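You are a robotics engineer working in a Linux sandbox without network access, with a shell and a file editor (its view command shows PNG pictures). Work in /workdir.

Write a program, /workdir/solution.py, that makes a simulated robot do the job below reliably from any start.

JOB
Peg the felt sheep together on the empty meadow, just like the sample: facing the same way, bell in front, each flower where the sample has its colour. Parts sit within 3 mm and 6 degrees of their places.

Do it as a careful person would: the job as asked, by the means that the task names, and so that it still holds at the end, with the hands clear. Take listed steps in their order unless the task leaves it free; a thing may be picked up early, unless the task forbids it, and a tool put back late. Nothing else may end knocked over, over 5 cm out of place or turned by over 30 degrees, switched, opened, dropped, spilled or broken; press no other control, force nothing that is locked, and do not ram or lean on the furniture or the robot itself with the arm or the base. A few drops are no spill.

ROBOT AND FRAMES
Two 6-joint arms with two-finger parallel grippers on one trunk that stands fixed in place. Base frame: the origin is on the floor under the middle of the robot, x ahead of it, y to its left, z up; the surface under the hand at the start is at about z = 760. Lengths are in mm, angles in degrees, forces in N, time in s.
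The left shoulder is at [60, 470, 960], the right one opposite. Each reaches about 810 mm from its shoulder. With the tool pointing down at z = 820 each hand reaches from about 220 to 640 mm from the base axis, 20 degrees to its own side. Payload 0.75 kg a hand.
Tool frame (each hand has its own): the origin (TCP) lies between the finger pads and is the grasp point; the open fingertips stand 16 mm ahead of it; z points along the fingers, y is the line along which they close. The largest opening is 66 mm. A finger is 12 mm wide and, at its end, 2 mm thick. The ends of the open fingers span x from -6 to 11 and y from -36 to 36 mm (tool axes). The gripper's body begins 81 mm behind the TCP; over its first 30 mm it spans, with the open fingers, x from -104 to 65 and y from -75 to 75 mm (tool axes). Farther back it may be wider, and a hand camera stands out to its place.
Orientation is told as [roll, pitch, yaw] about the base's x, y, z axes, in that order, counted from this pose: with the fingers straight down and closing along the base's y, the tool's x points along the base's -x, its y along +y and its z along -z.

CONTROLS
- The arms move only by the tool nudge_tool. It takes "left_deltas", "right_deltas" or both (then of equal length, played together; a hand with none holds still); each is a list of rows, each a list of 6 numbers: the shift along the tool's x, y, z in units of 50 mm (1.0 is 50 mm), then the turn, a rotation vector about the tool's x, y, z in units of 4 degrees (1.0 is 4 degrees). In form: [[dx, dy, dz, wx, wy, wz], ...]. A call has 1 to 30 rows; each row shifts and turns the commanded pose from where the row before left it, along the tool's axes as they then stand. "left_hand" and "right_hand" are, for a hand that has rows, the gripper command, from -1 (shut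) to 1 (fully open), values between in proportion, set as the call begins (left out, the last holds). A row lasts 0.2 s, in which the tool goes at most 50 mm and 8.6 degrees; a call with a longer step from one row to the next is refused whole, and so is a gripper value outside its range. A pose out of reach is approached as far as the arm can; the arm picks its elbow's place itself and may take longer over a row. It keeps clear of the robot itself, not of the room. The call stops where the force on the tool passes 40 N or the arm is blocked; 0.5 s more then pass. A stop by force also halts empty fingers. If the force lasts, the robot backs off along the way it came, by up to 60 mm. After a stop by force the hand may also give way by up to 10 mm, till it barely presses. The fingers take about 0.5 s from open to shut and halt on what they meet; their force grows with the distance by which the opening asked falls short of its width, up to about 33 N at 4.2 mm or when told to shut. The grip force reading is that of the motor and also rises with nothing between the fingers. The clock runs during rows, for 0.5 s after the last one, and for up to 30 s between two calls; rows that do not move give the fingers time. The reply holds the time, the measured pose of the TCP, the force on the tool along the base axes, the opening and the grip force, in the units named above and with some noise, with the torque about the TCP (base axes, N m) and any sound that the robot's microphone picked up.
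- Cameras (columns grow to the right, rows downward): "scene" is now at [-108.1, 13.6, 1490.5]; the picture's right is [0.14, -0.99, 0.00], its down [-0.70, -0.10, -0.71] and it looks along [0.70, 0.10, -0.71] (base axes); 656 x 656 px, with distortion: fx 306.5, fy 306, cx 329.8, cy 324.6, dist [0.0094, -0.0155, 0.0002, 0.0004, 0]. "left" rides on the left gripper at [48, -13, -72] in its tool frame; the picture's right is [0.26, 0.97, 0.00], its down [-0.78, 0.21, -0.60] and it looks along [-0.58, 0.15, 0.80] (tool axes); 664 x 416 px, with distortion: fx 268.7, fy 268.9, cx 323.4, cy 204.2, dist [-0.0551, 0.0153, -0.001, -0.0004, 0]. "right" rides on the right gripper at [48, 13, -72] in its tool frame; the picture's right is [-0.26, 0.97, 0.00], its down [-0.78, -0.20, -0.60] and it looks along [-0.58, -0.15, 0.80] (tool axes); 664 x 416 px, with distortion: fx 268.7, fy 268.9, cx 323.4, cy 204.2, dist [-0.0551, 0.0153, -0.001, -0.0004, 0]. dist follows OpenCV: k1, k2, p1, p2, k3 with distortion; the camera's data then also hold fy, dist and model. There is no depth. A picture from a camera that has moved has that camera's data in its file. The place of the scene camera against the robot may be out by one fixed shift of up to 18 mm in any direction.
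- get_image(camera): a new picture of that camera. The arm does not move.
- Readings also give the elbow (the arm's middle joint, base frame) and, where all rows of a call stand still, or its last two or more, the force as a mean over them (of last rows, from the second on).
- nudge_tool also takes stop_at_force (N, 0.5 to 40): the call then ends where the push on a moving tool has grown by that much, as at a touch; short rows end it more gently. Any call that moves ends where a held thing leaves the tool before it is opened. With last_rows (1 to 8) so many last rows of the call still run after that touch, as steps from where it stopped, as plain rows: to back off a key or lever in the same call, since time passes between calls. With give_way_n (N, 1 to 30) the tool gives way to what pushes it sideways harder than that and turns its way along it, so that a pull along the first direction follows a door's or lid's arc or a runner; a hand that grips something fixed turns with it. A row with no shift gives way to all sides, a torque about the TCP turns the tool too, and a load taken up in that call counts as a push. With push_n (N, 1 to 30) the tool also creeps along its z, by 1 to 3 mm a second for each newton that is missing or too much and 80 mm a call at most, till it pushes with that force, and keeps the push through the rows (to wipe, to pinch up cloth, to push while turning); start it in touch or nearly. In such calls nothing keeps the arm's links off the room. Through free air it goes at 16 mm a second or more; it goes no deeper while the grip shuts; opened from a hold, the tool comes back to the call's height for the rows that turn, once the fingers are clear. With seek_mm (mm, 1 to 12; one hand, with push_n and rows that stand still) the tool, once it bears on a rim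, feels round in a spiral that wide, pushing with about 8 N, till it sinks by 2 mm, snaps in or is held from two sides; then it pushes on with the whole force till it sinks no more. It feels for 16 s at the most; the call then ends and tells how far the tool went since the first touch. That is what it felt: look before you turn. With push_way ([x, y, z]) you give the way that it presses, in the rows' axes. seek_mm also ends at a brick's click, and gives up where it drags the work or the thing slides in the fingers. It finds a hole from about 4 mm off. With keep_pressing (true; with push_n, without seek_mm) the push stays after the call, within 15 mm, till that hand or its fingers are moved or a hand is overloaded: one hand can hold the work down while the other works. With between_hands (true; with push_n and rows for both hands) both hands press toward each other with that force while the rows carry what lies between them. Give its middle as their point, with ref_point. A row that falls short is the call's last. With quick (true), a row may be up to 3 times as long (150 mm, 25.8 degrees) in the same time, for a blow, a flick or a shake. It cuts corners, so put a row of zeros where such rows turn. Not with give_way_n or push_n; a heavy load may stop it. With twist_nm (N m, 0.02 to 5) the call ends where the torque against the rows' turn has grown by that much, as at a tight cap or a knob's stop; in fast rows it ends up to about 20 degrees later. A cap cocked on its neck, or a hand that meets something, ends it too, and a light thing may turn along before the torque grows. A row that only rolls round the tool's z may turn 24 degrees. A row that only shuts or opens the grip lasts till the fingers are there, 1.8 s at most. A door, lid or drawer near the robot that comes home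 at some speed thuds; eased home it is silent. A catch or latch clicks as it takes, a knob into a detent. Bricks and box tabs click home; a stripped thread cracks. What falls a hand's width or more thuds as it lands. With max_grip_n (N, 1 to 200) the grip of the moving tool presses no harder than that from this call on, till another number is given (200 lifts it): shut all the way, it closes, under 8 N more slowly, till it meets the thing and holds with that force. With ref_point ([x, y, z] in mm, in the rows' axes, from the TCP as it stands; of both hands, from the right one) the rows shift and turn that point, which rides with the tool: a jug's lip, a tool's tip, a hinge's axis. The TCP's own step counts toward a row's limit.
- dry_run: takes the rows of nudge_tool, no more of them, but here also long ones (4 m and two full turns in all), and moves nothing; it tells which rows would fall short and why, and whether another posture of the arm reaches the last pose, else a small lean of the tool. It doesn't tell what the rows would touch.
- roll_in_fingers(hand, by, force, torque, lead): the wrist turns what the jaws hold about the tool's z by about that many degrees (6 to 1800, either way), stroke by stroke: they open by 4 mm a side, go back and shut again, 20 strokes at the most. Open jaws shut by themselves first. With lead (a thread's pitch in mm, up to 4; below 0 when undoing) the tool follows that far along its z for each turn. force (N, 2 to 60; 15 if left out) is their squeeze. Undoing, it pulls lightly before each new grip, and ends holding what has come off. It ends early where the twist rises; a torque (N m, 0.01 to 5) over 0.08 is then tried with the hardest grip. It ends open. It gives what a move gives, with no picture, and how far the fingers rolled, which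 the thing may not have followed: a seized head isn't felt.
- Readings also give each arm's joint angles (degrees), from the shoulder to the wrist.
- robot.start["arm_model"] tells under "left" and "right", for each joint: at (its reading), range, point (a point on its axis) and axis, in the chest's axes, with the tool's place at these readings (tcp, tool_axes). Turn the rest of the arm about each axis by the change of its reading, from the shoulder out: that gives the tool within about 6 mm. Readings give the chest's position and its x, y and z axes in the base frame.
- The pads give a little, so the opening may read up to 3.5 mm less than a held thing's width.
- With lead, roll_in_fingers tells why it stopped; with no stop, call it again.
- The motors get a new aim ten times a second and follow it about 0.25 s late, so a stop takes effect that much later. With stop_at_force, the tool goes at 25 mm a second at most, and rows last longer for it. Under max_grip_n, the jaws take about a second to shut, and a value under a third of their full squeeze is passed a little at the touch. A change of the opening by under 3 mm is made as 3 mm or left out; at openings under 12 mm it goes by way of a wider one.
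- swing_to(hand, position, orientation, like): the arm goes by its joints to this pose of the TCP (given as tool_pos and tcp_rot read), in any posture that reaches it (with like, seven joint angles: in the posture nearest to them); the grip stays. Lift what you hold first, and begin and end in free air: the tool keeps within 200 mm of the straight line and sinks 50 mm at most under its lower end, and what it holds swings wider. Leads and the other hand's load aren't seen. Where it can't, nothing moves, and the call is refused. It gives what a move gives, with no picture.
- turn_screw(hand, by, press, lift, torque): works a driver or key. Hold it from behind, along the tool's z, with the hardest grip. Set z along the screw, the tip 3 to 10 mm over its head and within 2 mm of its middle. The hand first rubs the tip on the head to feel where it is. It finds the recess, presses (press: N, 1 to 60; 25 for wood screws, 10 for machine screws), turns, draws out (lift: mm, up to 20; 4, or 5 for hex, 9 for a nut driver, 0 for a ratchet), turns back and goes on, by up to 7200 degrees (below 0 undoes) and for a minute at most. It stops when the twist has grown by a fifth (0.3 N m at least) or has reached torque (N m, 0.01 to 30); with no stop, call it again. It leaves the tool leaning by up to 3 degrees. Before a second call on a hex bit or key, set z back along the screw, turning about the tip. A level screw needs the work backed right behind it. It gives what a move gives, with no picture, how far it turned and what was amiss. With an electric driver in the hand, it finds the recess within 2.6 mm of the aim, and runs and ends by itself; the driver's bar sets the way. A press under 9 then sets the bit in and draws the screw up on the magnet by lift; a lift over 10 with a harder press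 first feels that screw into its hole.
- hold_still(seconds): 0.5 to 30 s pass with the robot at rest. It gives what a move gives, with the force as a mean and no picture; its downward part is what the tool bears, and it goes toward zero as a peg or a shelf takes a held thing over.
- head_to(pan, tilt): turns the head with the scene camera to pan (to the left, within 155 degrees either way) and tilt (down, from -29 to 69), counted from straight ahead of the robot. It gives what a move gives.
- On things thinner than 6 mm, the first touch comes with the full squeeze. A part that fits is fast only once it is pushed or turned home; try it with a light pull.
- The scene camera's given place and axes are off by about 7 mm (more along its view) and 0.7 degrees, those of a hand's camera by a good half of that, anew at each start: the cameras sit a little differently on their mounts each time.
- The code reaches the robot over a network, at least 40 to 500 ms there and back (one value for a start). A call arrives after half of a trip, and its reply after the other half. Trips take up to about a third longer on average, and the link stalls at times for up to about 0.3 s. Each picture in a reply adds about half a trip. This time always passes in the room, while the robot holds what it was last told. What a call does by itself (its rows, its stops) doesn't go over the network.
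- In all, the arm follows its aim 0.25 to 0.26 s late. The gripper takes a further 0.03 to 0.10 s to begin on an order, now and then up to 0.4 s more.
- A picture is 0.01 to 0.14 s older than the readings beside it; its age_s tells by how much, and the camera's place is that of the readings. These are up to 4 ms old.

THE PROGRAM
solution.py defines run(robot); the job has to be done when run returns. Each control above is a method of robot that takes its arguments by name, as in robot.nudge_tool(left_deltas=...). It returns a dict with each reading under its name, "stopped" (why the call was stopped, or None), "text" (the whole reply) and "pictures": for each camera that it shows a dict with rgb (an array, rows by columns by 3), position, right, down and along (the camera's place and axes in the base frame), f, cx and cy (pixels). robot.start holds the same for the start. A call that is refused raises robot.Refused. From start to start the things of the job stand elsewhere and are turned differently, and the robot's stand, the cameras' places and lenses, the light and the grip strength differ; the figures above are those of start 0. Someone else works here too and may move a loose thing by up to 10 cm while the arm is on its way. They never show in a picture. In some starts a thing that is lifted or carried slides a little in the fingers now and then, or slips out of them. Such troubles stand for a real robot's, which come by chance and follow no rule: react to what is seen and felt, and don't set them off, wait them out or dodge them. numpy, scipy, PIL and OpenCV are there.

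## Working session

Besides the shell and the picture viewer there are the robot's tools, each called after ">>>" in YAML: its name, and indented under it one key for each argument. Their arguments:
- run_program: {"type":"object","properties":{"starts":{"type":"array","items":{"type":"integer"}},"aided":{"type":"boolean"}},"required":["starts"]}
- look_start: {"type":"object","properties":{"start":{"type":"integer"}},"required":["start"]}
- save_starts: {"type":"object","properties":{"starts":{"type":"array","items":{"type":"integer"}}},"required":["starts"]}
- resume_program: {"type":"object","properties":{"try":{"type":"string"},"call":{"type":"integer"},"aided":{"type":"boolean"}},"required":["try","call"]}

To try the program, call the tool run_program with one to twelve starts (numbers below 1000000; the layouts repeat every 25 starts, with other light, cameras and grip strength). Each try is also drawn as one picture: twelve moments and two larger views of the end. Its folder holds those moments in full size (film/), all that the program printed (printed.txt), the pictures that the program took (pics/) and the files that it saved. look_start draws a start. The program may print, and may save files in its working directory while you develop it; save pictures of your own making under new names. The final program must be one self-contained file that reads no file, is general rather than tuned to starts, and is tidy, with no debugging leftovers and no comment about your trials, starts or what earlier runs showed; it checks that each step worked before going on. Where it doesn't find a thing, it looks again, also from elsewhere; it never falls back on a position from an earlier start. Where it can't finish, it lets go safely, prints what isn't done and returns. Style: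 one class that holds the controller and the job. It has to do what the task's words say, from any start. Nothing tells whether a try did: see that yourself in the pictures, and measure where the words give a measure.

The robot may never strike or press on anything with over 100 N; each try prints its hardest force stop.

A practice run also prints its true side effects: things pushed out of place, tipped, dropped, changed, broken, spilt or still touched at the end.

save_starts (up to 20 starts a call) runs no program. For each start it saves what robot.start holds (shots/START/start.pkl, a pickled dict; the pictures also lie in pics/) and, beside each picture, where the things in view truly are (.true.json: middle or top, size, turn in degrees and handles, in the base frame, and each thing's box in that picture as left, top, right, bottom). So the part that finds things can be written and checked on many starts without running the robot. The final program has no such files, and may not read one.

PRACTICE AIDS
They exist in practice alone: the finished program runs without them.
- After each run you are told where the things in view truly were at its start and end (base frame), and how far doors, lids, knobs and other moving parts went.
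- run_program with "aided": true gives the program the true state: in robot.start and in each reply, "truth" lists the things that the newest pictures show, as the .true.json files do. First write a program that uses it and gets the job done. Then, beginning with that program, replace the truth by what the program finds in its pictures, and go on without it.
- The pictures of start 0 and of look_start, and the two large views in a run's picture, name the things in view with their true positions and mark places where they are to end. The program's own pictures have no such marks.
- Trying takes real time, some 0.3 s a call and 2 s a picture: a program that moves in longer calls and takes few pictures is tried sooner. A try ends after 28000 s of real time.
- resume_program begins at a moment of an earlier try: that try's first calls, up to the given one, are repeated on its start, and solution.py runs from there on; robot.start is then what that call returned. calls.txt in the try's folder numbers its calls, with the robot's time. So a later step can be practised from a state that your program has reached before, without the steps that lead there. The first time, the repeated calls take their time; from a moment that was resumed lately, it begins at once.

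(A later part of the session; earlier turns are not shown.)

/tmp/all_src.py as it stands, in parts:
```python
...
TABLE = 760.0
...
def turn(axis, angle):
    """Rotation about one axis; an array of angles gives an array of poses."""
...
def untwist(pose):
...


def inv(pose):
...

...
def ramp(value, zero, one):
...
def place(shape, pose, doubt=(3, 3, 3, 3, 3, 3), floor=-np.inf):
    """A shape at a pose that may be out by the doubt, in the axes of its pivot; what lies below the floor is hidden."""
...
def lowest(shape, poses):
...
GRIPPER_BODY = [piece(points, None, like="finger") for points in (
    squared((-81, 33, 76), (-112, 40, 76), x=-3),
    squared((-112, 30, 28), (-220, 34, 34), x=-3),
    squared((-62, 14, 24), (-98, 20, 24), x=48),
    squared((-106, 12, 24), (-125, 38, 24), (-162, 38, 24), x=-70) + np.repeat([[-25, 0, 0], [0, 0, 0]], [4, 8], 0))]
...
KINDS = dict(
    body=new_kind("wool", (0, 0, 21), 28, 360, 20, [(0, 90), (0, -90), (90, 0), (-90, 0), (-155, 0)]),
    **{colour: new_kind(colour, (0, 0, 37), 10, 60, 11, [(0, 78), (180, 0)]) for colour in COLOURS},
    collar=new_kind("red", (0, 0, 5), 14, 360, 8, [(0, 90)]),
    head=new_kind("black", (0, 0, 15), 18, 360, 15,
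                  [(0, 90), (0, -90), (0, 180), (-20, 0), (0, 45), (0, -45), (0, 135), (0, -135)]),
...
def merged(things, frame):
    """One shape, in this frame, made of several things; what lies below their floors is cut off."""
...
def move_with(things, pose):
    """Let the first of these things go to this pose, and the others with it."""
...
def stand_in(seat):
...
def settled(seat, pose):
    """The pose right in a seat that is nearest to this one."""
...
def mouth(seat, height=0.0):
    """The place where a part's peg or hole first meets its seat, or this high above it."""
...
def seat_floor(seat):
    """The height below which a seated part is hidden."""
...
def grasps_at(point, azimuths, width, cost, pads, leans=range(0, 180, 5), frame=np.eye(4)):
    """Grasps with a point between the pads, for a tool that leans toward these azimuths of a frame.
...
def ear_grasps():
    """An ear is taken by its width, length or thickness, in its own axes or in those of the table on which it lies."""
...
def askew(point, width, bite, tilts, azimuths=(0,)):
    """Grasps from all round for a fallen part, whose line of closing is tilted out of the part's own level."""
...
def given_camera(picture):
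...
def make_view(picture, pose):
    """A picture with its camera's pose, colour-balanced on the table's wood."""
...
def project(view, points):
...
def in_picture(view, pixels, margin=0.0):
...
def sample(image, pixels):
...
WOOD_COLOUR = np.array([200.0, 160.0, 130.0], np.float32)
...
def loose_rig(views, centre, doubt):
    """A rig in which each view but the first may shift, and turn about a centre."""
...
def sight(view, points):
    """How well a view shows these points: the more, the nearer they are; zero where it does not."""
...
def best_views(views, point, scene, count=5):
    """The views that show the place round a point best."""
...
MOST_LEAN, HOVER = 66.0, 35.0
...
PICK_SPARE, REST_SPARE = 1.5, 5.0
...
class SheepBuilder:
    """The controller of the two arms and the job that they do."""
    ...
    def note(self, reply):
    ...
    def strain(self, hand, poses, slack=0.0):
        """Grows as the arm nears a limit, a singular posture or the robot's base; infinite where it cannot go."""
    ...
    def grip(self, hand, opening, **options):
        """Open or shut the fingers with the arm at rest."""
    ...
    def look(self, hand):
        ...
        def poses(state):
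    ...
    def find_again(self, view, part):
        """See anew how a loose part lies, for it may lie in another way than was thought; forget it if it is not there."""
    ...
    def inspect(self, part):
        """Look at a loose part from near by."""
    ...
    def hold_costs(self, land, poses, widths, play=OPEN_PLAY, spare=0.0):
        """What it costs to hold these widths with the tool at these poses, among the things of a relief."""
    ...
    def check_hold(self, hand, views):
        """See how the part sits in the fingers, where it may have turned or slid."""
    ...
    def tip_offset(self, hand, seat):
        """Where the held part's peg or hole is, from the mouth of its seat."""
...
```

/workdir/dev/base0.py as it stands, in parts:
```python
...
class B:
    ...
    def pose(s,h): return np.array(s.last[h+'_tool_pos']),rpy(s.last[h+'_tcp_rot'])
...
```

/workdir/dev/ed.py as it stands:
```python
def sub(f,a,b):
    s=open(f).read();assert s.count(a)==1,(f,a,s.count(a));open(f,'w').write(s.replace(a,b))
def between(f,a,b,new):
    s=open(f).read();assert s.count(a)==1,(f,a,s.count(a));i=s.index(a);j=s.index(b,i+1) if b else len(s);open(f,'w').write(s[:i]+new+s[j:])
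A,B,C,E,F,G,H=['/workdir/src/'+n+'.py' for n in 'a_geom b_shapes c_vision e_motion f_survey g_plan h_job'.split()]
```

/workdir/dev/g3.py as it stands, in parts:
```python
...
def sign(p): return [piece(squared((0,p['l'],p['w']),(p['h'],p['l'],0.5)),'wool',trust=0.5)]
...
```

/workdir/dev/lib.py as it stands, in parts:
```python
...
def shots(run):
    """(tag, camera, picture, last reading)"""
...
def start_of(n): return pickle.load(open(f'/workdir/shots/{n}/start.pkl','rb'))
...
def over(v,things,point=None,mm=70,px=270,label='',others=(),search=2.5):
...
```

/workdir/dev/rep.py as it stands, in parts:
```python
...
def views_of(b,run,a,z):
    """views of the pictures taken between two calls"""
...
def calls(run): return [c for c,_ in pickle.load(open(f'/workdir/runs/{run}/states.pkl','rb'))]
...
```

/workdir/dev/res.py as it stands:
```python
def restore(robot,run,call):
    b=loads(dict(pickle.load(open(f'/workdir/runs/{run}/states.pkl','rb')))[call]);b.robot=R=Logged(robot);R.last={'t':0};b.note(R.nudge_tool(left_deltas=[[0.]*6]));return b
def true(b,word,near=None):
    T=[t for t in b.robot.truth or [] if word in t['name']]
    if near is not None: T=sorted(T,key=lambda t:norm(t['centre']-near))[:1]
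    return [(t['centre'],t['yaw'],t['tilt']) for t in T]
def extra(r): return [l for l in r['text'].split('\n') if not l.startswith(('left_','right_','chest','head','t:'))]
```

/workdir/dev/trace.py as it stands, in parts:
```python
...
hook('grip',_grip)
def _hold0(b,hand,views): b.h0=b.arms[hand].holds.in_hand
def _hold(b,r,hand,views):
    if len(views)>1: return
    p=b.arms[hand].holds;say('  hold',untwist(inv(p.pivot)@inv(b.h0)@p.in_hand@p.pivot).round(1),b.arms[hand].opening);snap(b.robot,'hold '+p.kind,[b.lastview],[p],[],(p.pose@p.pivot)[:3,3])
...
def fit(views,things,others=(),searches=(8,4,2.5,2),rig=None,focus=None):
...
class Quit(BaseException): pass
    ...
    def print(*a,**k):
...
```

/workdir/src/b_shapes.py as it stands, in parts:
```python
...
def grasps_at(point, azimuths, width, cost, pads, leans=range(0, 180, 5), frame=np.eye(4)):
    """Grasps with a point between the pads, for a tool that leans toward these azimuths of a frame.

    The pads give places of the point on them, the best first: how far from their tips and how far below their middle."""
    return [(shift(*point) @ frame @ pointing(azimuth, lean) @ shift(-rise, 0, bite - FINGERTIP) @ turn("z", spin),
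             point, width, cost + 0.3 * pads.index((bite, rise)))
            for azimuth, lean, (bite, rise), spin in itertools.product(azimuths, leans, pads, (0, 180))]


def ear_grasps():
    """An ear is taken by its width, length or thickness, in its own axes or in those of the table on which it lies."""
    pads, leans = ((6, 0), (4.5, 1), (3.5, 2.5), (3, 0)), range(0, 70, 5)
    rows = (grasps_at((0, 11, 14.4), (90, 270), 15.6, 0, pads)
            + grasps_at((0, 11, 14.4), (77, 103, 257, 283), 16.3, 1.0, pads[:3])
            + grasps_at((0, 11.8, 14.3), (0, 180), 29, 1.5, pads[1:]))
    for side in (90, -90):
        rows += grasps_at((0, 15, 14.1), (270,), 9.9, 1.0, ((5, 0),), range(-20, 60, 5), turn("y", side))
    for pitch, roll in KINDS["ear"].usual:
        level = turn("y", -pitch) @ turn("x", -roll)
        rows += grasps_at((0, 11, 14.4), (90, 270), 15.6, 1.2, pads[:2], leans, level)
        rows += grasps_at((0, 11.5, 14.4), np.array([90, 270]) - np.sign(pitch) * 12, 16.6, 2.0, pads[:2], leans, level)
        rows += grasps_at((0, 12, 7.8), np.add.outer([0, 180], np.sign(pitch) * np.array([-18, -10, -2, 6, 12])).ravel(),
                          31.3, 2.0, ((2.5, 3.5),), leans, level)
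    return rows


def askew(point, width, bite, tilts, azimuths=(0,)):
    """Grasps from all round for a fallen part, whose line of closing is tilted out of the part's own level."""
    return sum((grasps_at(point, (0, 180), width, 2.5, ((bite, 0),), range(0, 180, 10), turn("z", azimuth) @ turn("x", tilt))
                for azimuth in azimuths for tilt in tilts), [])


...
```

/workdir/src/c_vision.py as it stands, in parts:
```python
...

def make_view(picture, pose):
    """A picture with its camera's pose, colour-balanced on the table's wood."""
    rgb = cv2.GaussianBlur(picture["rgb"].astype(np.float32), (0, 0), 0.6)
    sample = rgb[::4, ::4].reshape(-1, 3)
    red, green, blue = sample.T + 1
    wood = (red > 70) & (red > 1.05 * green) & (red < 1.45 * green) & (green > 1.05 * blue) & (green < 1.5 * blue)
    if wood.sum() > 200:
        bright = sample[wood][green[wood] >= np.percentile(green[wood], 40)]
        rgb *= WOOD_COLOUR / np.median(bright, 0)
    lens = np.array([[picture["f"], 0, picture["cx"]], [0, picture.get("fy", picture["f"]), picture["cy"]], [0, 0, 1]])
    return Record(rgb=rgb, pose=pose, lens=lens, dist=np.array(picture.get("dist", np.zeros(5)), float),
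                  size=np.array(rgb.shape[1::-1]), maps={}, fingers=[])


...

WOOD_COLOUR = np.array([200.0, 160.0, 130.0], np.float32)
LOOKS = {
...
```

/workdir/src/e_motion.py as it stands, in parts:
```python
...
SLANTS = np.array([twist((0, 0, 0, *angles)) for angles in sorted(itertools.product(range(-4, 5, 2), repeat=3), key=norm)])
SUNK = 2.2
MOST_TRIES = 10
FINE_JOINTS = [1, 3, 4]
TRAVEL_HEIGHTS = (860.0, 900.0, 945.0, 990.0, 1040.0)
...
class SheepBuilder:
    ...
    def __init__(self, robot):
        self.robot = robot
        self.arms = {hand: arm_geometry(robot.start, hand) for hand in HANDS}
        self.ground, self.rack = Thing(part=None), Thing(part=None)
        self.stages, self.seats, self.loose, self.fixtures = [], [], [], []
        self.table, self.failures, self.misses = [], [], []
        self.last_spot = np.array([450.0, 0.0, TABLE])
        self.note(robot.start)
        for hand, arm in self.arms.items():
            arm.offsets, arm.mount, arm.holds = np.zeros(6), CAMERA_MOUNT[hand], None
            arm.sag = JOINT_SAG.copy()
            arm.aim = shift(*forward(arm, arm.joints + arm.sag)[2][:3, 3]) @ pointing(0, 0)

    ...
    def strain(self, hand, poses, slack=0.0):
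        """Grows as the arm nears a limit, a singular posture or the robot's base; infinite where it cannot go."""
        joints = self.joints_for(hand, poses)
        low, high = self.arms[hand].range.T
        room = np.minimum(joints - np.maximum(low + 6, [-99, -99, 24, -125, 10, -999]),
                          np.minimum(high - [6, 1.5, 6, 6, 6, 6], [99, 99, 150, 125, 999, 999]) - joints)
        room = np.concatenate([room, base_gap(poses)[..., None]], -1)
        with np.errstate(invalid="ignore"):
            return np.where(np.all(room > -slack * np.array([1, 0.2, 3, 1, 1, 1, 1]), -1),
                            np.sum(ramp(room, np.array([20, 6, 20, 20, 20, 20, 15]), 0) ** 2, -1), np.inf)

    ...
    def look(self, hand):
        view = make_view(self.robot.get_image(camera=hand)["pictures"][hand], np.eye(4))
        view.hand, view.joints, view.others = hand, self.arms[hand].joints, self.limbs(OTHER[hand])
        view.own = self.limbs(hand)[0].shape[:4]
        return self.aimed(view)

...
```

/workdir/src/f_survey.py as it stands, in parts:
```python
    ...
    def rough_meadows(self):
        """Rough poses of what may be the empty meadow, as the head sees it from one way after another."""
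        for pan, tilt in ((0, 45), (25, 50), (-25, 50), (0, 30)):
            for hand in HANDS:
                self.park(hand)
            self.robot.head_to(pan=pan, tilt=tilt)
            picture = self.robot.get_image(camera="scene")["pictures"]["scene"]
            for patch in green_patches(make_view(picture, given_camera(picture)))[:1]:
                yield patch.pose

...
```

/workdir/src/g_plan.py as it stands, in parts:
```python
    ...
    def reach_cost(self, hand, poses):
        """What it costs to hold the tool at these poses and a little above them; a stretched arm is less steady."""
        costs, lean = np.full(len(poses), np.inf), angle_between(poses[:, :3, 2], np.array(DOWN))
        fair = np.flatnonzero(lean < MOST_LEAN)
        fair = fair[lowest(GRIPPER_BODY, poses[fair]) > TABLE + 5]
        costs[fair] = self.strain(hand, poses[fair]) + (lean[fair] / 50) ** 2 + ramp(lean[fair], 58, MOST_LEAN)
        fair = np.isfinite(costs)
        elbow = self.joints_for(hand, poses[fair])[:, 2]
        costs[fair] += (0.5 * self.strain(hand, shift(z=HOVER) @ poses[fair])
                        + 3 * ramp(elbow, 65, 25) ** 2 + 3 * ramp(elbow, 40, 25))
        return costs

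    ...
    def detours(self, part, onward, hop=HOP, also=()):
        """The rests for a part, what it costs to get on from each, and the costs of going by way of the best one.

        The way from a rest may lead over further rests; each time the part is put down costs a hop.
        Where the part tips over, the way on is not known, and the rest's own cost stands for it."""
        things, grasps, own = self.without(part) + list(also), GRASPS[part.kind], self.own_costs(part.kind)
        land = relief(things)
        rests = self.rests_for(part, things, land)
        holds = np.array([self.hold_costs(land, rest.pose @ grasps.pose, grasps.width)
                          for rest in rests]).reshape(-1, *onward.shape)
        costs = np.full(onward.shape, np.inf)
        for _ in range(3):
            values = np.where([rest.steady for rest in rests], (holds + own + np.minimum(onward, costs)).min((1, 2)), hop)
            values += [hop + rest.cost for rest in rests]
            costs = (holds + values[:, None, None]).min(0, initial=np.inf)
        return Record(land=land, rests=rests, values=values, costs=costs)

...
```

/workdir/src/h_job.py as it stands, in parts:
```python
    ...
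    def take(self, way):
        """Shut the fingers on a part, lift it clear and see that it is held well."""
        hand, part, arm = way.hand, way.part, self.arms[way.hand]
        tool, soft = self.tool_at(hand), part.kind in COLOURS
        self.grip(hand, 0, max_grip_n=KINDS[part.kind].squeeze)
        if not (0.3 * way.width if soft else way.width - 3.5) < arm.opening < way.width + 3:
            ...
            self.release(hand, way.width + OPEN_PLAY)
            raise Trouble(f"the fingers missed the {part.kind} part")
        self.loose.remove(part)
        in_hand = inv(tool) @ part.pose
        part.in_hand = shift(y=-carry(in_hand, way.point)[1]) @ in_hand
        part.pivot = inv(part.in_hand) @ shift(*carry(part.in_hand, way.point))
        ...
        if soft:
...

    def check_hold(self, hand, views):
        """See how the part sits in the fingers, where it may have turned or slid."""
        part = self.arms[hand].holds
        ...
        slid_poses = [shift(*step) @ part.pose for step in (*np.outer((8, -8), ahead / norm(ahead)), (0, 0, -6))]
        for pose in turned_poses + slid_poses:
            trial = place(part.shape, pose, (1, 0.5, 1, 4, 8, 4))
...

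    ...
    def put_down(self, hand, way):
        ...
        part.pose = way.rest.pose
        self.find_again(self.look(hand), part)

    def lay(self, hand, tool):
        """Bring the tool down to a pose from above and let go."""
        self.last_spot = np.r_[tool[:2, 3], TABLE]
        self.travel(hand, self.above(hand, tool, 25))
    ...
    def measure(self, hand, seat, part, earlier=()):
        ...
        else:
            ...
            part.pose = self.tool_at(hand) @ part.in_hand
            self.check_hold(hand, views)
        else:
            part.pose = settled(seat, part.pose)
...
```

View /workdir/v_a.png

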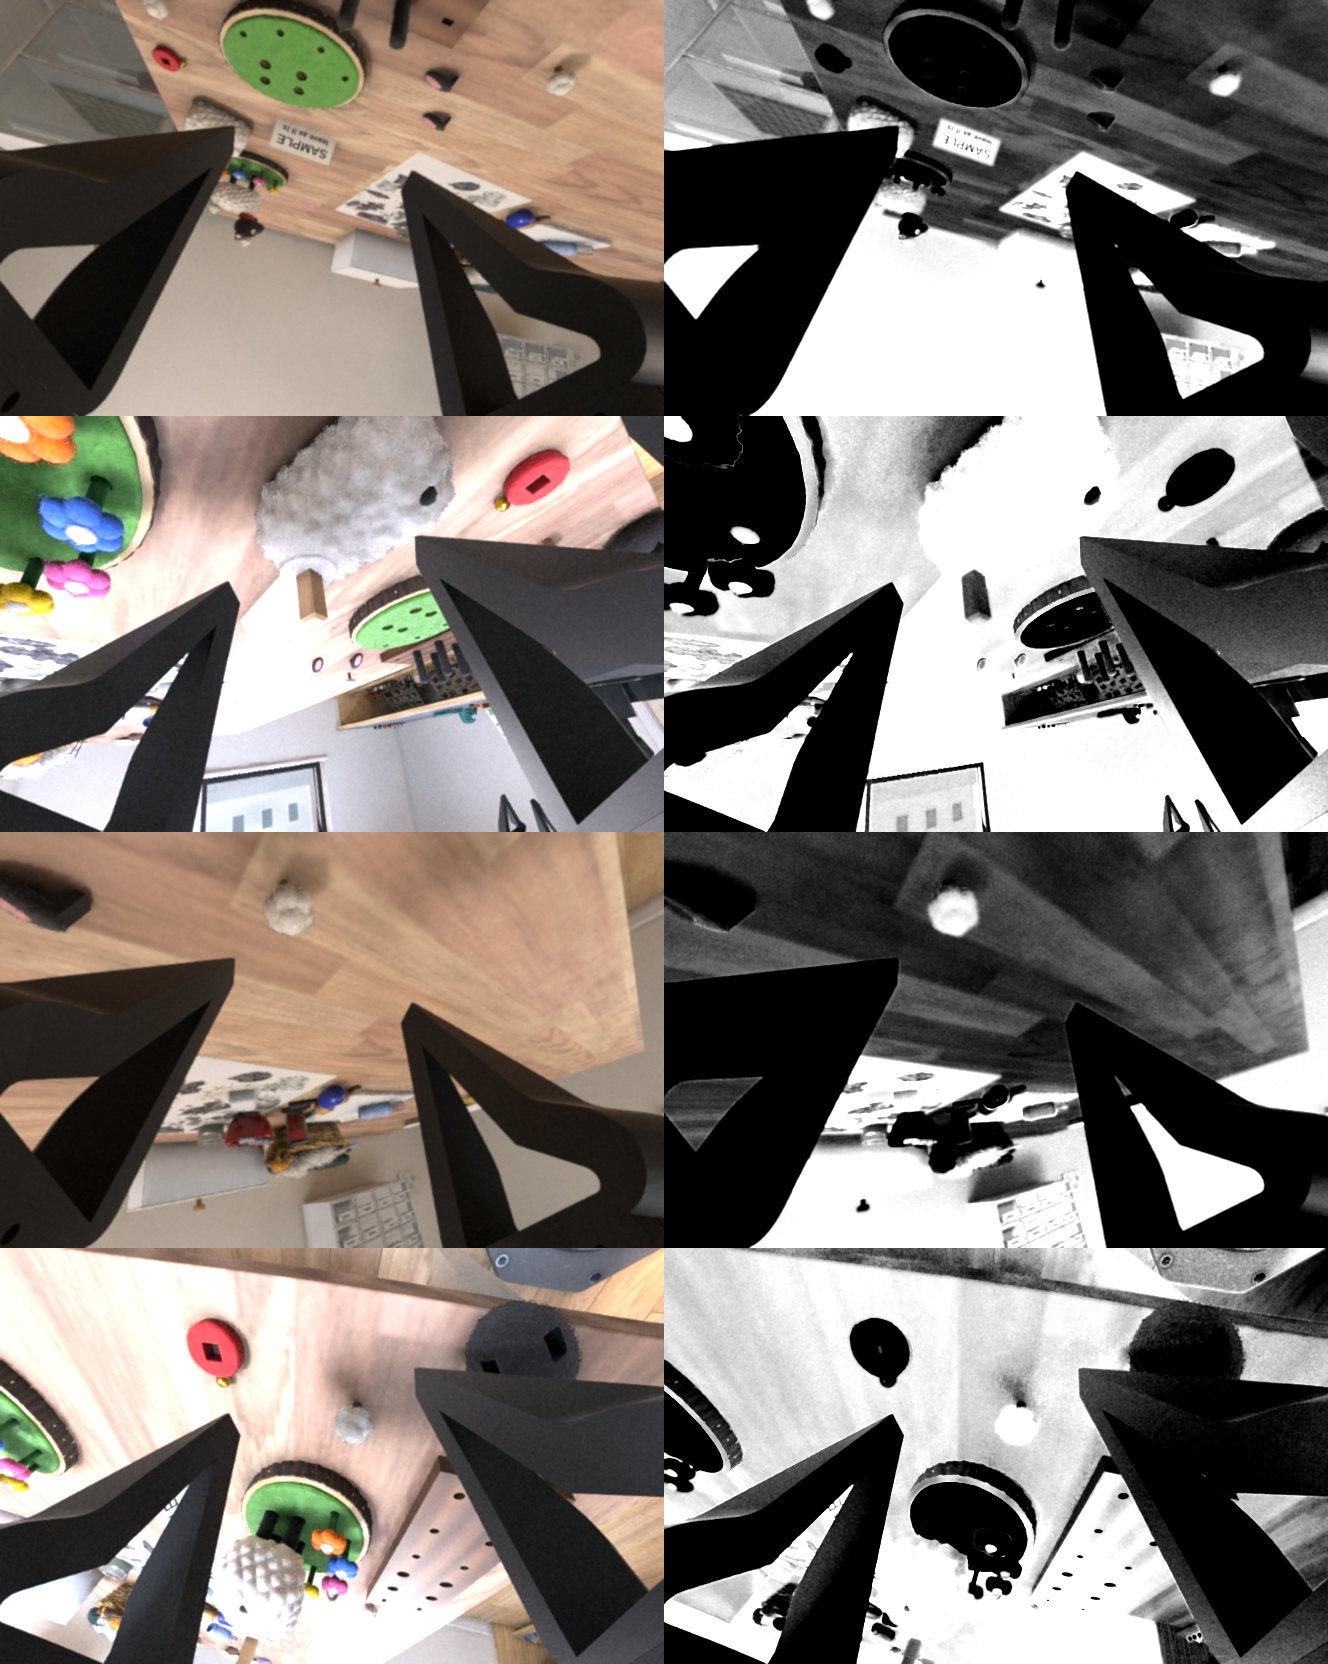

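```bash
cd /workdir && cat > dev/w6.py <<'EOF'
exec(open('dev/lib.py').read())
b=SheepBuilder(Record(start=start_of(5)))
for run in sorted(glob.glob('runs/027*'))+sorted(glob.glob('runs/026*')):
    run=run[5:];S=shots(run);out={'left':[],'right':[]}
    for t,h,p,r in S[:13]+S[13::12]:
        if h=='scene': continue
        b.note(r);raw=p['rgb'];b.robot.get_image=lambda camera:{'pictures':{h:p}};v=b.look(h)
        g=np.stack(np.meshgrid(np.arange(250,650,10.),np.arange(-300,300,10.),[TABLE]),-1).reshape(-1,3)
        px=project(v,g);w=sight(v,g)>0
        if w.sum()<100: continue
        px=px[w].astype(int);c=raw[px[:,1],px[:,0]].astype(float);m=np.median(c,0);bal=np.median(v.rgb[px[:,1],px[:,0]],0)
        out[h].append(np.r_[m[1],m[0]/m[1],m[1]/m[2],bal[1],bal[0]/bal[1],bal[1]/bal[2]])
    print(run[:3],run[9:],*[f"{h[0]} g {np.min(o,0)[0]:.0f}-{np.max(o,0)[0]:.0f} r/g {np.min(o,0)[1]:.2f}-{np.max(o,0)[1]:.2f} g/b {np.min(o,0)[2]:.2f}-{np.max(o,0)[2]:.2f} > g {np.min(o,0)[3]:.0f}-{np.max(o,0)[3]:.0f} r/g {np.min(o,0)[4]:.2f} |" for h,o in out.items()])
EOF
python3 dev/w6.py
```

```text
027 27 l g 100-159 r/g 1.01-1.16 g/b 1.09-1.33 > g 109-152 r/g 1.03 | r g 76-159 r/g 0.95-1.21 g/b 1.09-1.42 > g 77-150 r/g 1.03 |
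027 30 l g 127-175 r/g 1.10-1.22 g/b 1.17-1.32 > g 126-159 r/g 1.16 | r g 102-174 r/g 0.96-1.18 g/b 1.13-1.34 > g 137-163 r/g 1.01 |
027 31 l g 37-194 r/g 0.76-1.19 g/b 1.02-1.48 > g 29-150 r/g 0.87 | r g 137-203 r/g 1.04-1.16 g/b 1.11-1.28 > g 132-154 r/g 1.14 |
027 34 l g 88-145 r/g 0.75-1.21 g/b 1.13-1.61 > g 112-149 r/g 0.81 | r g 58-160 r/g 1.03-1.18 g/b 1.16-1.45 > g 68-152 r/g 1.11 |
027 36 l g 92-156 r/g 1.06-1.25 g/b 1.16-1.43 > g 99-151 r/g 1.11 | r g 84-159 r/g 1.09-1.25 g/b 1.19-1.45 > g 95-150 r/g 1.09 |
027 37 l g 94-163 r/g 1.00-1.16 g/b 1.15-1.35 > g 116-152 r/g 1.08 | r g 86-160 r/g 0.91-1.23 g/b 1.18-1.47 > g 98-151 r/g 1.00 |
027 40 l g 123-178 r/g 1.01-1.17 g/b 1.10-1.29 > g 127-157 r/g 1.10 | r g 119-178 r/g 0.96-1.24 g/b 1.11-1.47 > g 112-156 r/g 1.02 |
027 43 l g 121-183 r/g 1.09-1.25 g/b 1.25-1.39 > g 132-157 r/g 1.15 | r g 132-184 r/g 1.09-1.20 g/b 1.20-1.31 > g 124-167 r/g 1.17 |
027 44 l g 108-181 r/g 0.87-1.26 g/b 1.15-1.60 > g 99-162 r/g 0.91 | r g 83-154 r/g 1.05-1.29 g/b 1.18-1.54 > g 89-150 r/g 1.08 |
027 45 l g 103-172 r/g 0.97-1.18 g/b 1.12-1.43 > g 95-149 r/g 1.05 | r g 106-194 r/g 0.87-1.22 g/b 1.16-1.57 > g 103-152 r/g 0.95 |
027 46 l g 101-149 r/g 1.12-1.21 g/b 1.20-1.42 > g 109-154 r/g 1.15 | r g 112-214 r/g 1.05-1.21 g/b 1.19-1.46 > g 128-189 r/g 1.12 |
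027 48 l g 107-146 r/g 0.92-1.15 g/b 1.07-1.29 > g 120-153 r/g 1.00 | r g 113-188 r/g 0.79-1.05 g/b 1.03-1.29 > g 114-298 r/g 0.79 |
026 11 l g 82-166 r/g 0.88-1.24 g/b 1.11-1.62 > g 97-150 r/g 0.96 | r g 107-183 r/g 1.03-1.19 g/b 1.19-1.38 > g 90-156 r/g 1.12 |
026 12 l g 69-155 r/g 0.88-1.18 g/b 1.17-1.44 > g 71-151 r/g 0.96 | r g 114-178 r/g 0.83-1.13 g/b 1.07-1.53 > g 117-150 r/g 0.93 |
026 15 l g 98-176 r/g 1.05-1.26 g/b 1.28-1.42 > g 110-150 r/g 1.08 | r g 95-176 r/g 0.97-1.37 g/b 1.24-1.75 > g 86-152 r/g 1.00 |
026 18 l g 123-155 r/g 1.01-1.18 g/b 1.14-1.48 > g 133-159 r/g 1.09 | r g 132-170 r/g 1.03-1.19 g/b 1.23-1.54 > g 140-161 r/g 1.07 |
026 19 l g 107-170 r/g 0.98-1.24 g/b 1.15-1.41 > g 95-154 r/g 1.04 | r g 88-166 r/g 1.05-1.33 g/b 1.19-1.47 > g 83-149 r/g 1.06 |
026 2 l g 95-175 r/g 1.05-1.28 g/b 1.13-1.43 > g 89-152 r/g 1.13 | r g 82-165 r/g 1.02-1.33 g/b 1.16-1.46 > g 105-159 r/g 1.08 |
026 20 l g 121-200 r/g 0.77-1.25 g/b 1.27-1.91 > g 97-154 r/g 0.83 | r g 150-179 r/g 1.13-1.29 g/b 1.21-1.44 > g 132-150 r/g 1.21 |
026 21 l g 121-169 r/g 1.00-1.18 g/b 1.13-1.33 > g 125-147 r/g 1.05 | r g 115-156 r/g 0.89-1.19 g/b 1.16-1.56 > g 114-150 r/g 0.96 |
026 23 l g 118-164 r/g 0.98-1.18 g/b 1.17-1.33 > g 117-151 r/g 1.06 | r g 96-154 r/g 1.03-1.24 g/b 1.30-1.56 > g 105-155 r/g 1.08 |
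026 5 l g 133-175 r/g 1.03-1.19 g/b 1.13-1.28 > g 132-156 r/g 1.10 | r g 114-188 r/g 0.96-1.21 g/b 1.12-1.45 > g 113-176 r/g 1.00 |
026 6 l g 119-171 r/g 0.87-1.22 g/b 1.17-1.70 > g 119-150 r/g 0.93 | r g 81-198 r/g 0.71-1.08 g/b 1.13-1.64 > g 89-177 r/g 0.83 |
026 9 l g 92-137 r/g 0.89-1.16 g/b 1.10-1.30 > g 106-148 r/g 0.98 | r g 84-171 r/g 1.10-1.22 g/b 1.21-1.39 > g 88-149 r/g 1.16 |
```

```bash
cd /workdir && cat > dev/w7.py <<'EOF'
exec(open('dev/lib.py').read())
b=SheepBuilder(Record(start=start_of(5)))
g=np.stack(np.meshgrid(np.arange(250,650,10.),np.arange(-300,300,10.),[TABLE]),-1).reshape(-1,3)
def med(v,raw):
    px=project(v,g);w=sight(v,g)>0;px=px[w].astype(int);c=raw[px[:,1],px[:,0]].astype(float)+1
    return np.r_[np.median(c[:,0]/c[:,1]),np.median(c[:,1]/c[:,2]),w.sum()]
for run in sorted(glob.glob('runs/026*'))+['runs/027_start48']:
    run=run[5:];S=shots(run);out={'left':[],'right':[],'scene':[]};n=int(run[9:])
    for t,h,p,r in S[:13]:
        if h=='scene': v=make_view(p,given_camera(p))
        else: b.note(r);b.robot.get_image=lambda camera:{'pictures':{h:p}};v=b.look(h)
        out[h].append(med(v,p['rgb']))
    txt=run[9:]
    for h in out:
        o=np.array(out[h]);txt+=f" | {h[0]} {o[:,0].min():.2f}-{o[:,0].max():.2f} {o[:,1].min():.2f}-{o[:,1].max():.2f}"
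        if n<30:
            st=start_of(n);p=st['pictures'][h];v=make_view(p,given_camera(p))
            if h!='scene': b.note(st);b.robot.get_image=lambda camera:{'pictures':{h:p}};v=b.look(h)
            txt+=' st %.2f %.2f %d'%tuple(med(v,p['rgb']))
    print(txt)
EOF
python3 dev/w7.py
```

```text
11 | l 1.12-1.15 1.17-1.19 st 1.15 1.18 1607 | r 1.15-1.18 1.19-1.22 st 1.16 1.20 1414 | s 1.19-1.19 1.20-1.20 st 1.19 1.19 2400
12 | l 1.14-1.17 1.19-1.22 st 1.18 1.20 1258 | r 1.09-1.12 1.16-1.18 st 1.10 1.16 1083 | s 1.18-1.18 1.24-1.24 st 1.18 1.24 2400
15 | l 1.21-1.25 1.27-1.29 st 1.24 1.28 1281 | r 1.26-1.30 1.28-1.31 st 1.29 1.28 775 | s 1.24-1.24 1.29-1.29 st 1.24 1.30 2400
18 | l 1.08-1.15 1.19-1.20 st 1.16 1.20 1446 | r 1.16-1.19 1.24-1.25 st 1.20 1.24 1470 | s 1.20-1.20 1.21-1.21 st 1.20 1.21 2400
19 | l 1.16-1.19 1.18-1.21 st 1.18 1.19 936 | r 1.26-1.29 1.22-1.25 st 1.27 1.23 1481 | s 1.18-1.18 1.21-1.21 st 1.18 1.22 2400
2 | l 1.17-1.21 1.21-1.23 st 1.22 1.24 1604 | r 1.17-1.23 1.19-1.23 st 1.20 1.21 1395 | s 1.23-1.23 1.31-1.31 st 1.23 1.32 2400
20 | l 1.20-1.23 1.27-1.28 st 1.23 1.27 1293 | r 1.21-1.24 1.26-1.26 st 1.23 1.26 1375 | s 1.24-1.24 1.28-1.28 st 1.24 1.29 2400
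21 | l 1.15-1.20 1.18-1.23 st 1.19 1.22 1276 | r 1.16-1.19 1.18-1.22 st 1.17 1.18 964 | s 1.19-1.19 1.19-1.19 st 1.19 1.21 2400
23 | l 1.08-1.16 1.24-1.25 st 1.16 1.25 1399 | r 1.18-1.21 1.31-1.36 st 1.20 1.33 1365 | s 1.24-1.24 1.33-1.33 st 1.24 1.33 2400
5 | l 1.16-1.19 1.18-1.19 st 1.13 1.18 975 | r 1.15-1.18 1.16-1.17 st 1.19 1.16 1445 | s 1.18-1.18 1.18-1.18 st 1.18 1.18 2400
6 | l 1.17-1.23 1.25-1.26 st 1.24 1.29 1635 | r 1.01-1.06 1.14-1.18 st 1.05 1.15 1001 | s 1.30-1.30 1.33-1.33 st 1.31 1.35 2400
9 | l 1.08-1.14 1.17-1.20 st 1.13 1.19 1426 | r 1.18-1.20 1.19-1.21 st 1.18 1.20 1408 | s 1.14-1.14 1.22-1.22 st 1.14 1.22 2400
48 | l 1.07-1.15 1.14-1.18 | r 0.97-0.99 1.03-1.06 | s 1.24-1.24 1.26-1.26
```

```bash
cd /workdir && cp -r src /tmp/src_027 && python3 - <<'EOF'
exec(open('dev/ed.py').read())
sub(C,'''def make_view(picture, pose):
    """A picture with its camera's pose, colour-balanced on the table's wood."""
    rgb = cv2.GaussianBlur(picture["rgb"].astype(np.float32), (0, 0), 0.6)
''','''def tint_of(picture):
    """The gains that undo a camera's colour cast, from a picture that mostly shows the table."""
    view = make_view(picture, given_camera(picture))
    pixels = project(view, np.reshape(np.meshgrid(np.arange(250, 650, 10), np.arange(-300, 300, 10), TABLE), (3, -1)).T)
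    colours = sample(picture["rgb"], pixels[None])[0] + 1.0
    colours = colours[in_picture(view, pixels) & (colours[:, 1] > 70)]
    return PLAIN_WOOD / np.median(colours / colours[:, 1:2], 0) if len(colours) > 100 else 1.0


def make_view(picture, pose, tint=1.0):
    """A picture with its camera's pose, colour-balanced on the table's wood."""
    rgb = cv2.GaussianBlur((picture["rgb"] * tint).astype(np.float32), (0, 0), 0.6)
''')
sub(C,'WOOD_COLOUR = np.array([200.0, 160.0, 130.0], np.float32)','PLAIN_WOOD, WOOD_COLOUR = np.array([1.19, 1.0, 0.82]), np.array([200.0, 160.0, 130.0], np.float32)')
sub(E,'''        self.last_spot = np.array([450.0, 0.0, TABLE])
''','''        self.last_spot = np.array([450.0, 0.0, TABLE])
        self.tints = {camera: tint_of(picture) for camera, picture in robot.start["pictures"].items()}
''')
sub(E,'["pictures"][hand], np.eye(4))','["pictures"][hand], np.eye(4), self.tints[hand])')
sub(F,'make_view(picture, given_camera(picture)))[:1]','make_view(picture, given_camera(picture), self.tints["scene"]))[:1]')
# wrist singularity
sub(E,'[-99, -99, 24, -125, 10, -999]','[-99, -99, 24, -125, 12, -999]')
sub(E,'np.array([1, 0.2, 3, 1, 1, 1, 1])','np.array([1, 0.2, 3, 1, 0.5, 1, 1])')
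# ear grasps
between(B,'def ear_grasps():','def askew(','''def ear_grasps():
    """An ear is taken by its width, length or thickness, in its own axes or in those of the table on which it lies.

    Fingers that do not close along one of its own axes may roll it over."""
    pads, leans = np.array([(6, 0), (4.5, 1), (3.5, 2.5), (3, 0)]), np.r_[0:40:5, 40:55:2.5, 55:70:5]
    rows = []
    for span, up in ((range(0, 115, 5), 1), (range(115, 180, 5), -1)):
        rows += (grasps_at((0, 11, 14.4), (90, 270), 15.6, 0, pads * [1, up], span)
                 + grasps_at((0, 11, 14.4), (77, 103, 257, 283), 16.3, 1.0, pads[:3] * [1, up], span)
                 + grasps_at((0, 11.8, 14.3), (0, 180), 29, 1.5, pads[1:] * [1, up], span))
    for side in (90, -90):
        rows += grasps_at((0, 15, 14.1), (270,), 9.9, 1.0, ((5, 0),), range(-20, 60, 5), turn("y", side))
    for pitch, roll in KINDS["ear"].usual:
        level = turn("y", -pitch) @ turn("x", -roll)
        rows += grasps_at((0, 11, 14.4), (90, 270), 15.6, 5.0, pads[:2], leans, level)
        rows += grasps_at((0, 12, 7.8), np.add.outer([0, 180], np.sign(pitch) * np.array([-18, -10, -2, 6, 12])).ravel(),
                          31.3, 2.5, ((2.5, 3.5),), leans, level)
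    return rows


''')
sub(B,'''             point, width, cost + 0.3 * pads.index((bite, rise)))
            for azimuth, lean, (bite, rise), spin in itertools.product(azimuths, leans, pads, (0, 180))]''','''             point, width, cost + 0.3 * rank)
            for azimuth, lean, (rank, (bite, rise)), spin in itertools.product(azimuths, leans, enumerate(pads), (0, 180))]''')
sub(G,'''        fair = fair[lowest(GRIPPER_BODY, poses[fair]) > TABLE + 5]
        costs[fair] = self.strain(hand, poses[fair]) + (lean[fair] / 50) ** 2 + ramp(lean[fair], 58, MOST_LEAN)
''','''        gap = lowest(GRIPPER_BODY, poses[fair]) - TABLE
        costs[fair] = (self.strain(hand, poses[fair]) + (lean[fair] / 50) ** 2 + ramp(lean[fair], 58, MOST_LEAN)
                       + np.where(gap > 2, 3 * ramp(gap, 7, 2), np.inf))
''')
sub(G,'''self.hold_costs(land, rest.pose @ grasps.pose, grasps.width)
''','''self.hold_costs(land, rest.pose @ grasps.pose, grasps.width, spare=PICK_SPARE)
''')
sub(H,'''        self.find_again(self.look(hand), part)

    def lay(''','''        self.find_again(self.look(hand), part)
        if part.upset:
            self.inspect(part)

    def lay(''')
EOF
cat >> dev/rep.py <<'EOF'
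_state2=state
def tints_of(run):
    T={}
    for t,h,p,r in shots(run)[:14]:
        if h not in T: T[h]=tint_of(p)
    return T
def state(run,call):
    b=_state2(run,call)
    if 'tints' not in b.__dict__: b.tints=tints_of(run)
    return b
EOF
sed -i 's/b.note(R.nudge_tool(left_deltas=\[\[0.\]\*6\]));return b/b.note(R.nudge_tool(left_deltas=[[0.]*6]));b.__dict__.setdefault("tints",dict(left=1.,right=1.,scene=1.));return b/' dev/res.py; time python3 dev/w1.py; sed -n 1,30p dev/pl.py
```

```text
027_start34 onward finite [90 36] [1.1  3.52] head [ 612.    2.  865.    0.    0. -125.] seat [597.  -3. 888.   0.  -0.  55.]
 ear [741. 177. 762. -29.  -5. -14.] False pick finite [2 0] [7.84  inf]
  reach finite [2 0]
  rests 480 values finite 480 7.070505380716483 costs finite [1445 1338] 20.104910603040395
  near [(np.float64(58.3), 'tuft'), (100, '?'), (100, '?')]
027_start43 onward finite [317  44] [0.38 3.7 ] head [ 508.   67.  865.    0.   -0. -103.] seat [ 515.   52.  888.    0.   -0. -103.]
 ear [ 251.   88.  779.  -33. -176.   -1.] True pick finite [63  6] [1.81 8.58]
  reach finite [276  19]
  rests 1056 values finite 1029 3.8053619903309825 costs finite [2397 2397] 22.923390010835295
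  near [(np.float64(9.7), '?'), (100, '?'), (100, '?')]
027_start45 onward finite [  1 168] [12.57  1.  ] head [ 544. -130.  865.    0.   -0.   45.] seat [ 560. -128.  888.    0.    0. -135.]
 ear [ 344. -112.  779.  161.   74.   -4.] True pick finite [ 39 183] [2.09 0.61]
  reach finite [114 404]
  rests 1040 values finite 1011 4.923623325852107 costs finite [2397 2397] 20.908532997000073
  near [(np.float64(25.0), '?'), (np.float64(32.2), 'tuft'), (100, '?')]
027_start46 onward finite [48 18] [2.86 2.57] head [ 604.  -92.  865.    0.   -0. -144.] seat [587. -92. 888.  -0.  -0.  36.]
 ear [ 555.  118.  780. -152.   95.   -2.] True pick finite [144   0] [1.05  inf]
  reach finite [242   0]
  rests 1056 values finite 1041 9.44336137668873 costs finite [2397 2397] 23.143450276087332
  near [(np.float64(51.5), '?'), (100, '?'), (100, '?')]
exec(open('/workdir/dev/lib.py').read())
def kind_of(n): return n.split()[0] if 'flower' in n else 'meadow' if 'meadow' in n else n.split()[-1]
def from_truth(n):
    b=SheepBuilder(Record(start=start_of(n)))
    for t in truth_of(n):
        kind=kind_of(t['name'])
        if kind not in KINDS and kind!='meadow': continue
        P=shift(t['centre'][0],t['centre'][1],760 if kind=='ear' else t['foot_top_z'][0])@turn('z',t['yaw'])
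        if kind=='ear': P=P@turn('z',-6.6)@shift(0,-15.5,0.6)@turn('x',-28.4)@turn('y',-12.6);P=shift(z=760-lowest(EAR,P))@P
        if kind=='meadow': b.ground.part=place(MEADOW,P);continue
        th=place(SHAPES[kind],P,floor=776 if kind in RACKED else -np.inf);th.kind=kind;th.upset=False;b.loose.append(th)
    b.find_rack();b.stages=sheep_seats(b.ground,COLOURS,0);b.seats=sum(b.stages,[]);b.table=[t.pose[:2,3] for t in b.things]
    return b
def lean(P): return angle_between(P[:3,2],np.array(DOWN))
def fill(b,seat,part): b.loose.remove(part);part.pose=seat_pose(seat);seat.part=part
def plan_all(n):
    b=from_truth(n);b.seats=[];out=[f'{n:2d}']
    for st in b.stages: b.seats+=b.order_of(st,b.seats)
    for seat in b.seats:
        if not any(p.kind==seat.kind for p in b.loose): out.append('NO '+seat.kind);seat.part=stand_in(seat);continue
        on=b.onward_costs(seat,b.things);txt=''
        for _ in range(4):
            seat.tries+=1;w=b.choose_way(seat,on);part=w.part
            txt+=f'{w.hand[0].upper()}{lean(part.pose@w.pose):.0f}:{w.cost:.1f}'
            if not np.isfinite(w.cost): break
            arm=b.arms[w.hand];arm.holds=part;part.in_hand=inv(w.pose);part.width=w.width;b.loose.remove(part)
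            then=b.held_way(w.hand,seat,on,w.detours);arm.holds=None;b.loose.append(part)
            if then.rest.seat is seat: break
            part.pose=then.rest.pose;txt+='^' if then.rest.seat else '~'
        out.append(seat.kind[:2]+' '+txt);fill(b,seat,part)
real	2m19.448s
user	2m9.159s
sys	0m10.173s
```

```bash
cd /workdir && python3 - <<'EOF'
exec(open('dev/ed.py').read())
sub(E,'high - [6, 1.5, 6, 6, 6, 6]','high - [6, 0.9, 6, 6, 6, 6]')
sub(E,'np.array([1, 0.2, 3, 1, 0.5, 1, 1])','np.array([1, 0.15, 3, 1, 0.5, 1, 1])')
sub(E,'SUNK = 2.2\n','SUNK = 2.2\nFIRM_GRIP = 22.0\n')
sub(H,'''        self.loose.remove(part)
        in_hand = inv(tool) @ part.pose
''','''        if part.kind in ("ear", "tuft"):
            self.grip(hand, 0, max_grip_n=FIRM_GRIP)
        self.loose.remove(part)
        in_hand = inv(tool) @ part.pose
''')
sub(H,'''    def check_hold(self, hand, views):
        """See how the part sits in the fingers, where it may have turned or slid."""''','''    def check_hold(self, hand, views, carried=False):
        """See how the part sits in the fingers, where it may have turned or, if it was carried, slid."""''')
sub(H,'for pose in turned_poses + slid_poses:','for pose in turned_poses + slid_poses * carried:')
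sub(H,'''            self.check_hold(hand, views)
''','''            self.check_hold(hand, views, self.tip_offset(hand, seat)[2] > 3)
''')
EOF
sed -i 's/def _hold0(b,hand,views): /def _hold0(b,hand,views,*a): /; s/def _hold(b,r,hand,views):/def _hold(b,r,hand,views,*a):/; s/^LIMIT=3/LIMIT=14/' dev/trace.py
cat > dev/w8.py <<'EOF'
exec(open('/workdir/dev/rep.py').read())
def sway(self, views):
    for seat in self.seats:
        if seat.part: seat.part.pose = settled(seat, seat.part.pose)
    body, head = (next(seat for seat in self.seats if seat.kind == kind) for kind in ("body", "head"))
    groups = [[base.part] + [seat.part for seat in self.seats if seat.base is base and seat.part and seat not in (body, head)] for base in (self.ground, body, head)]
    middle = mouth(body)
    views = best_views(views, middle, [], 6)
    things = [place(merged(group, group[0].pose), group[0].pose, doubt) for group, doubt in zip(groups, DD)]
    whole = place(merged(groups[1]+groups[2],groups[1][0].pose),groups[1][0].pose,(3,3,.5,.3,.3,8))
    fit(views,[things[0],whole],[],(10,6,4),loose_rig(views,middle,(1.5,1.5,1.5,.2,.2,.2)))
    w=untwist(inv(things[0].pose@body.offset)@whole.pose)
    move_with(things[1:],whole.pose)
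    fit(views,things,[],(4,2.5,2),loose_rig(views,middle,(1.5,1.5,1.5,.2,.2,.2)))
    nb=things[0].pose@body.offset
    return w[[0,1,5]].round(1),untwist(inv(nb)@things[1].pose)[[0,1,5]].round(1),untwist(inv(nb@head.offset)@things[2].pose)[[0,1,5]].round(1),np.round([t.match for t in things],2),len(views)
DD=[(3,3,1.5,.3,.3,2),(1.5,1.5,.5,.3,.3,2),(1.5,1.5,.5,.3,.3,3)]
for n in (27,30,31,40,44,34,43,45,46,48):
    run=f'027_start{n}';T=open(f'runs/{run}/notes.txt').read();import re
    a=int(re.findall(r'c(\d+)\] LETGO',T)[-1 if 'QUIT' in T else -2]);b=state(run,calls(run)[-1])
    if 'QUIT' not in T:
        s=b.seats[-1]
        if not s.part and n!=48: s.part=stand_in(s);s.part.floor=seat_floor(s)
    V=views_of(b,run,a,a+60)[:8];t0=time.time()
    print(n,*sway(b,V),round(time.time()-t0,1))
EOF
python3 dev/w8.py; python3 dev/fin.py 027 | cut -c1-140
```

```text
27 [-0.5  0.6 -1.7] [-0.3  0.3 -1.8] [-0.2  1.  -1.6] [0.86 0.96 0.74] 6 1.1
30 [-0.7  0.7 -0.3] [-0.7  0.  -1.6] [-0.1  0.3  0.5] [0.92 0.96 0.72] 6 1.2
31 [-0.1 -0.8 -2.6] [-0.  -0.8 -1.4] [ 0.1 -0.2 -4.1] [0.91 0.94 0.75] 6 1.1
40 [-0.   0.1 -1.1] [-0.1 -0.3 -1.1] [ 0.1  0.1 -1.4] [0.87 0.94 0.7 ] 6 1.1
44 [-0.4  0.4  0.4] [-0.5 -0.1 -0.3] [-0.3 -0.4  1.5] [0.85 0.99 0.74] 6 1.1
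34 [-0.4 -1.7  9.9] [-0.4 -2.   9.3] [ 0.2 -8.2 10.7] [0.84 0.93 0.83] 6 1.0
43 [-0.9  0.4 -1.5] [-0.9  0.  -2.1] [-0.8  0.2 -0.4] [0.88 0.93 0.8 ] 6 1.1
45 [-1.2 -0.8 -1.3] [-1.6 -0.5  0.1] [-0.3 -0.2 -2.1] [0.91 0.97 0.79] 6 1.1
46 [-0.7 -0.6  0.1] [-0.4 -0.8  0.1] [-0.6 -1.4 -0.4] [0.87 0.96 0.81] 6 1.0
48 [ 0.2 -0.6  0.6] [ 0.4 -0.8  0.2] [ 0.3 -1.6  0.8] [0.87 0.97 0.72] 6 1.0
027 27 e(-18,-6,95|-2,9) e(-16,38,95|0,8) h(-30,16,83|-2,0) t(42,14,56|0) t(-32,16,1|0) c(-24,15,61|0,0) b(8,15,46|-1,0) legs 0011 fl 0000
027 30 e(-16,-6,95|-1,8) e(-17,39,95|2,8) h(-29,16,83|0,0) t(-31,16,1|0) t(41,14,56|0) c(-23,16,61|0,0) b(9,15,46|-2,0) legs 1000 fl 0000
027 31 e(-15,36,95|-2,8) e(-19,-8,95|-5,8) h(-30,15,83|-4,0) t(-32,16,1|0) t(41,13,56|0) c(-23,15,61|-4,0) b(8,14,46|-1,0) legs 0001 fl 0000
027 34 e(-22,30,95|12,8) h(-30,6,83|10,0) t(40,17,57|0) c(-24,7,62|13,0) b(8,12,46|10,0) legs 7336 fl 0000
027 36 e(-16,37,95|1,8) h(-30,15,83|-1,0) t(41,13,56|0) c(-24,14,61|-3,0) b(8,13,46|-2,0) legs 1001 fl 0004
027 37 h(-31,14,83|-1,0) t(40,14,56|0) c(-24,14,61|1,0) b(8,14,46|0,0) legs 0100 fl 0000
027 40 e(-16,37,95|0,8) e(-17,-8,95|-1,8) h(-30,15,83|0,0) t(42,13,56|0) t(-31,15,1|0) c(-23,14,61|-1,0) b(9,14,46|0,0) legs 1001 fl 0000
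027 43 e(-19,-8,95|-2,8) h(-32,14,83|0,0) t(40,13,56|0) c(-25,15,61|-1,0) b(7,14,46|-1,0) legs 0000 fl 0000
027 44 e(-18,37,95|4,8) e(-17,-7,95|1,8) h(-31,14,83|2,0) t(-32,14,1|0) t(41,15,56|0) c(-25,14,61|-1,0) b(8,15,46|0,0) legs 0000 fl 0000
027 45 e(-16,36,95|-3,9) h(-31,15,83|-3,0) t(40,13,56|0) c(-24,14,61|0,0) b(8,14,46|-1,0) legs 0100 fl 0000
027 46 e(-18,36,95|3,8) h(-31,13,83|1,0) t(41,14,56|0) c(-24,13,61|3,0) b(8,14,46|1,0) legs 1110 fl 0040
027 48 e(-17,-9,95|-1,8) e(-18,35,95|2,8) h(-30,13,83|0,0) t(42,14,56|0) c(-24,14,61|0,0) b(8,13,46|0,0) legs 0100 fl 0000
```

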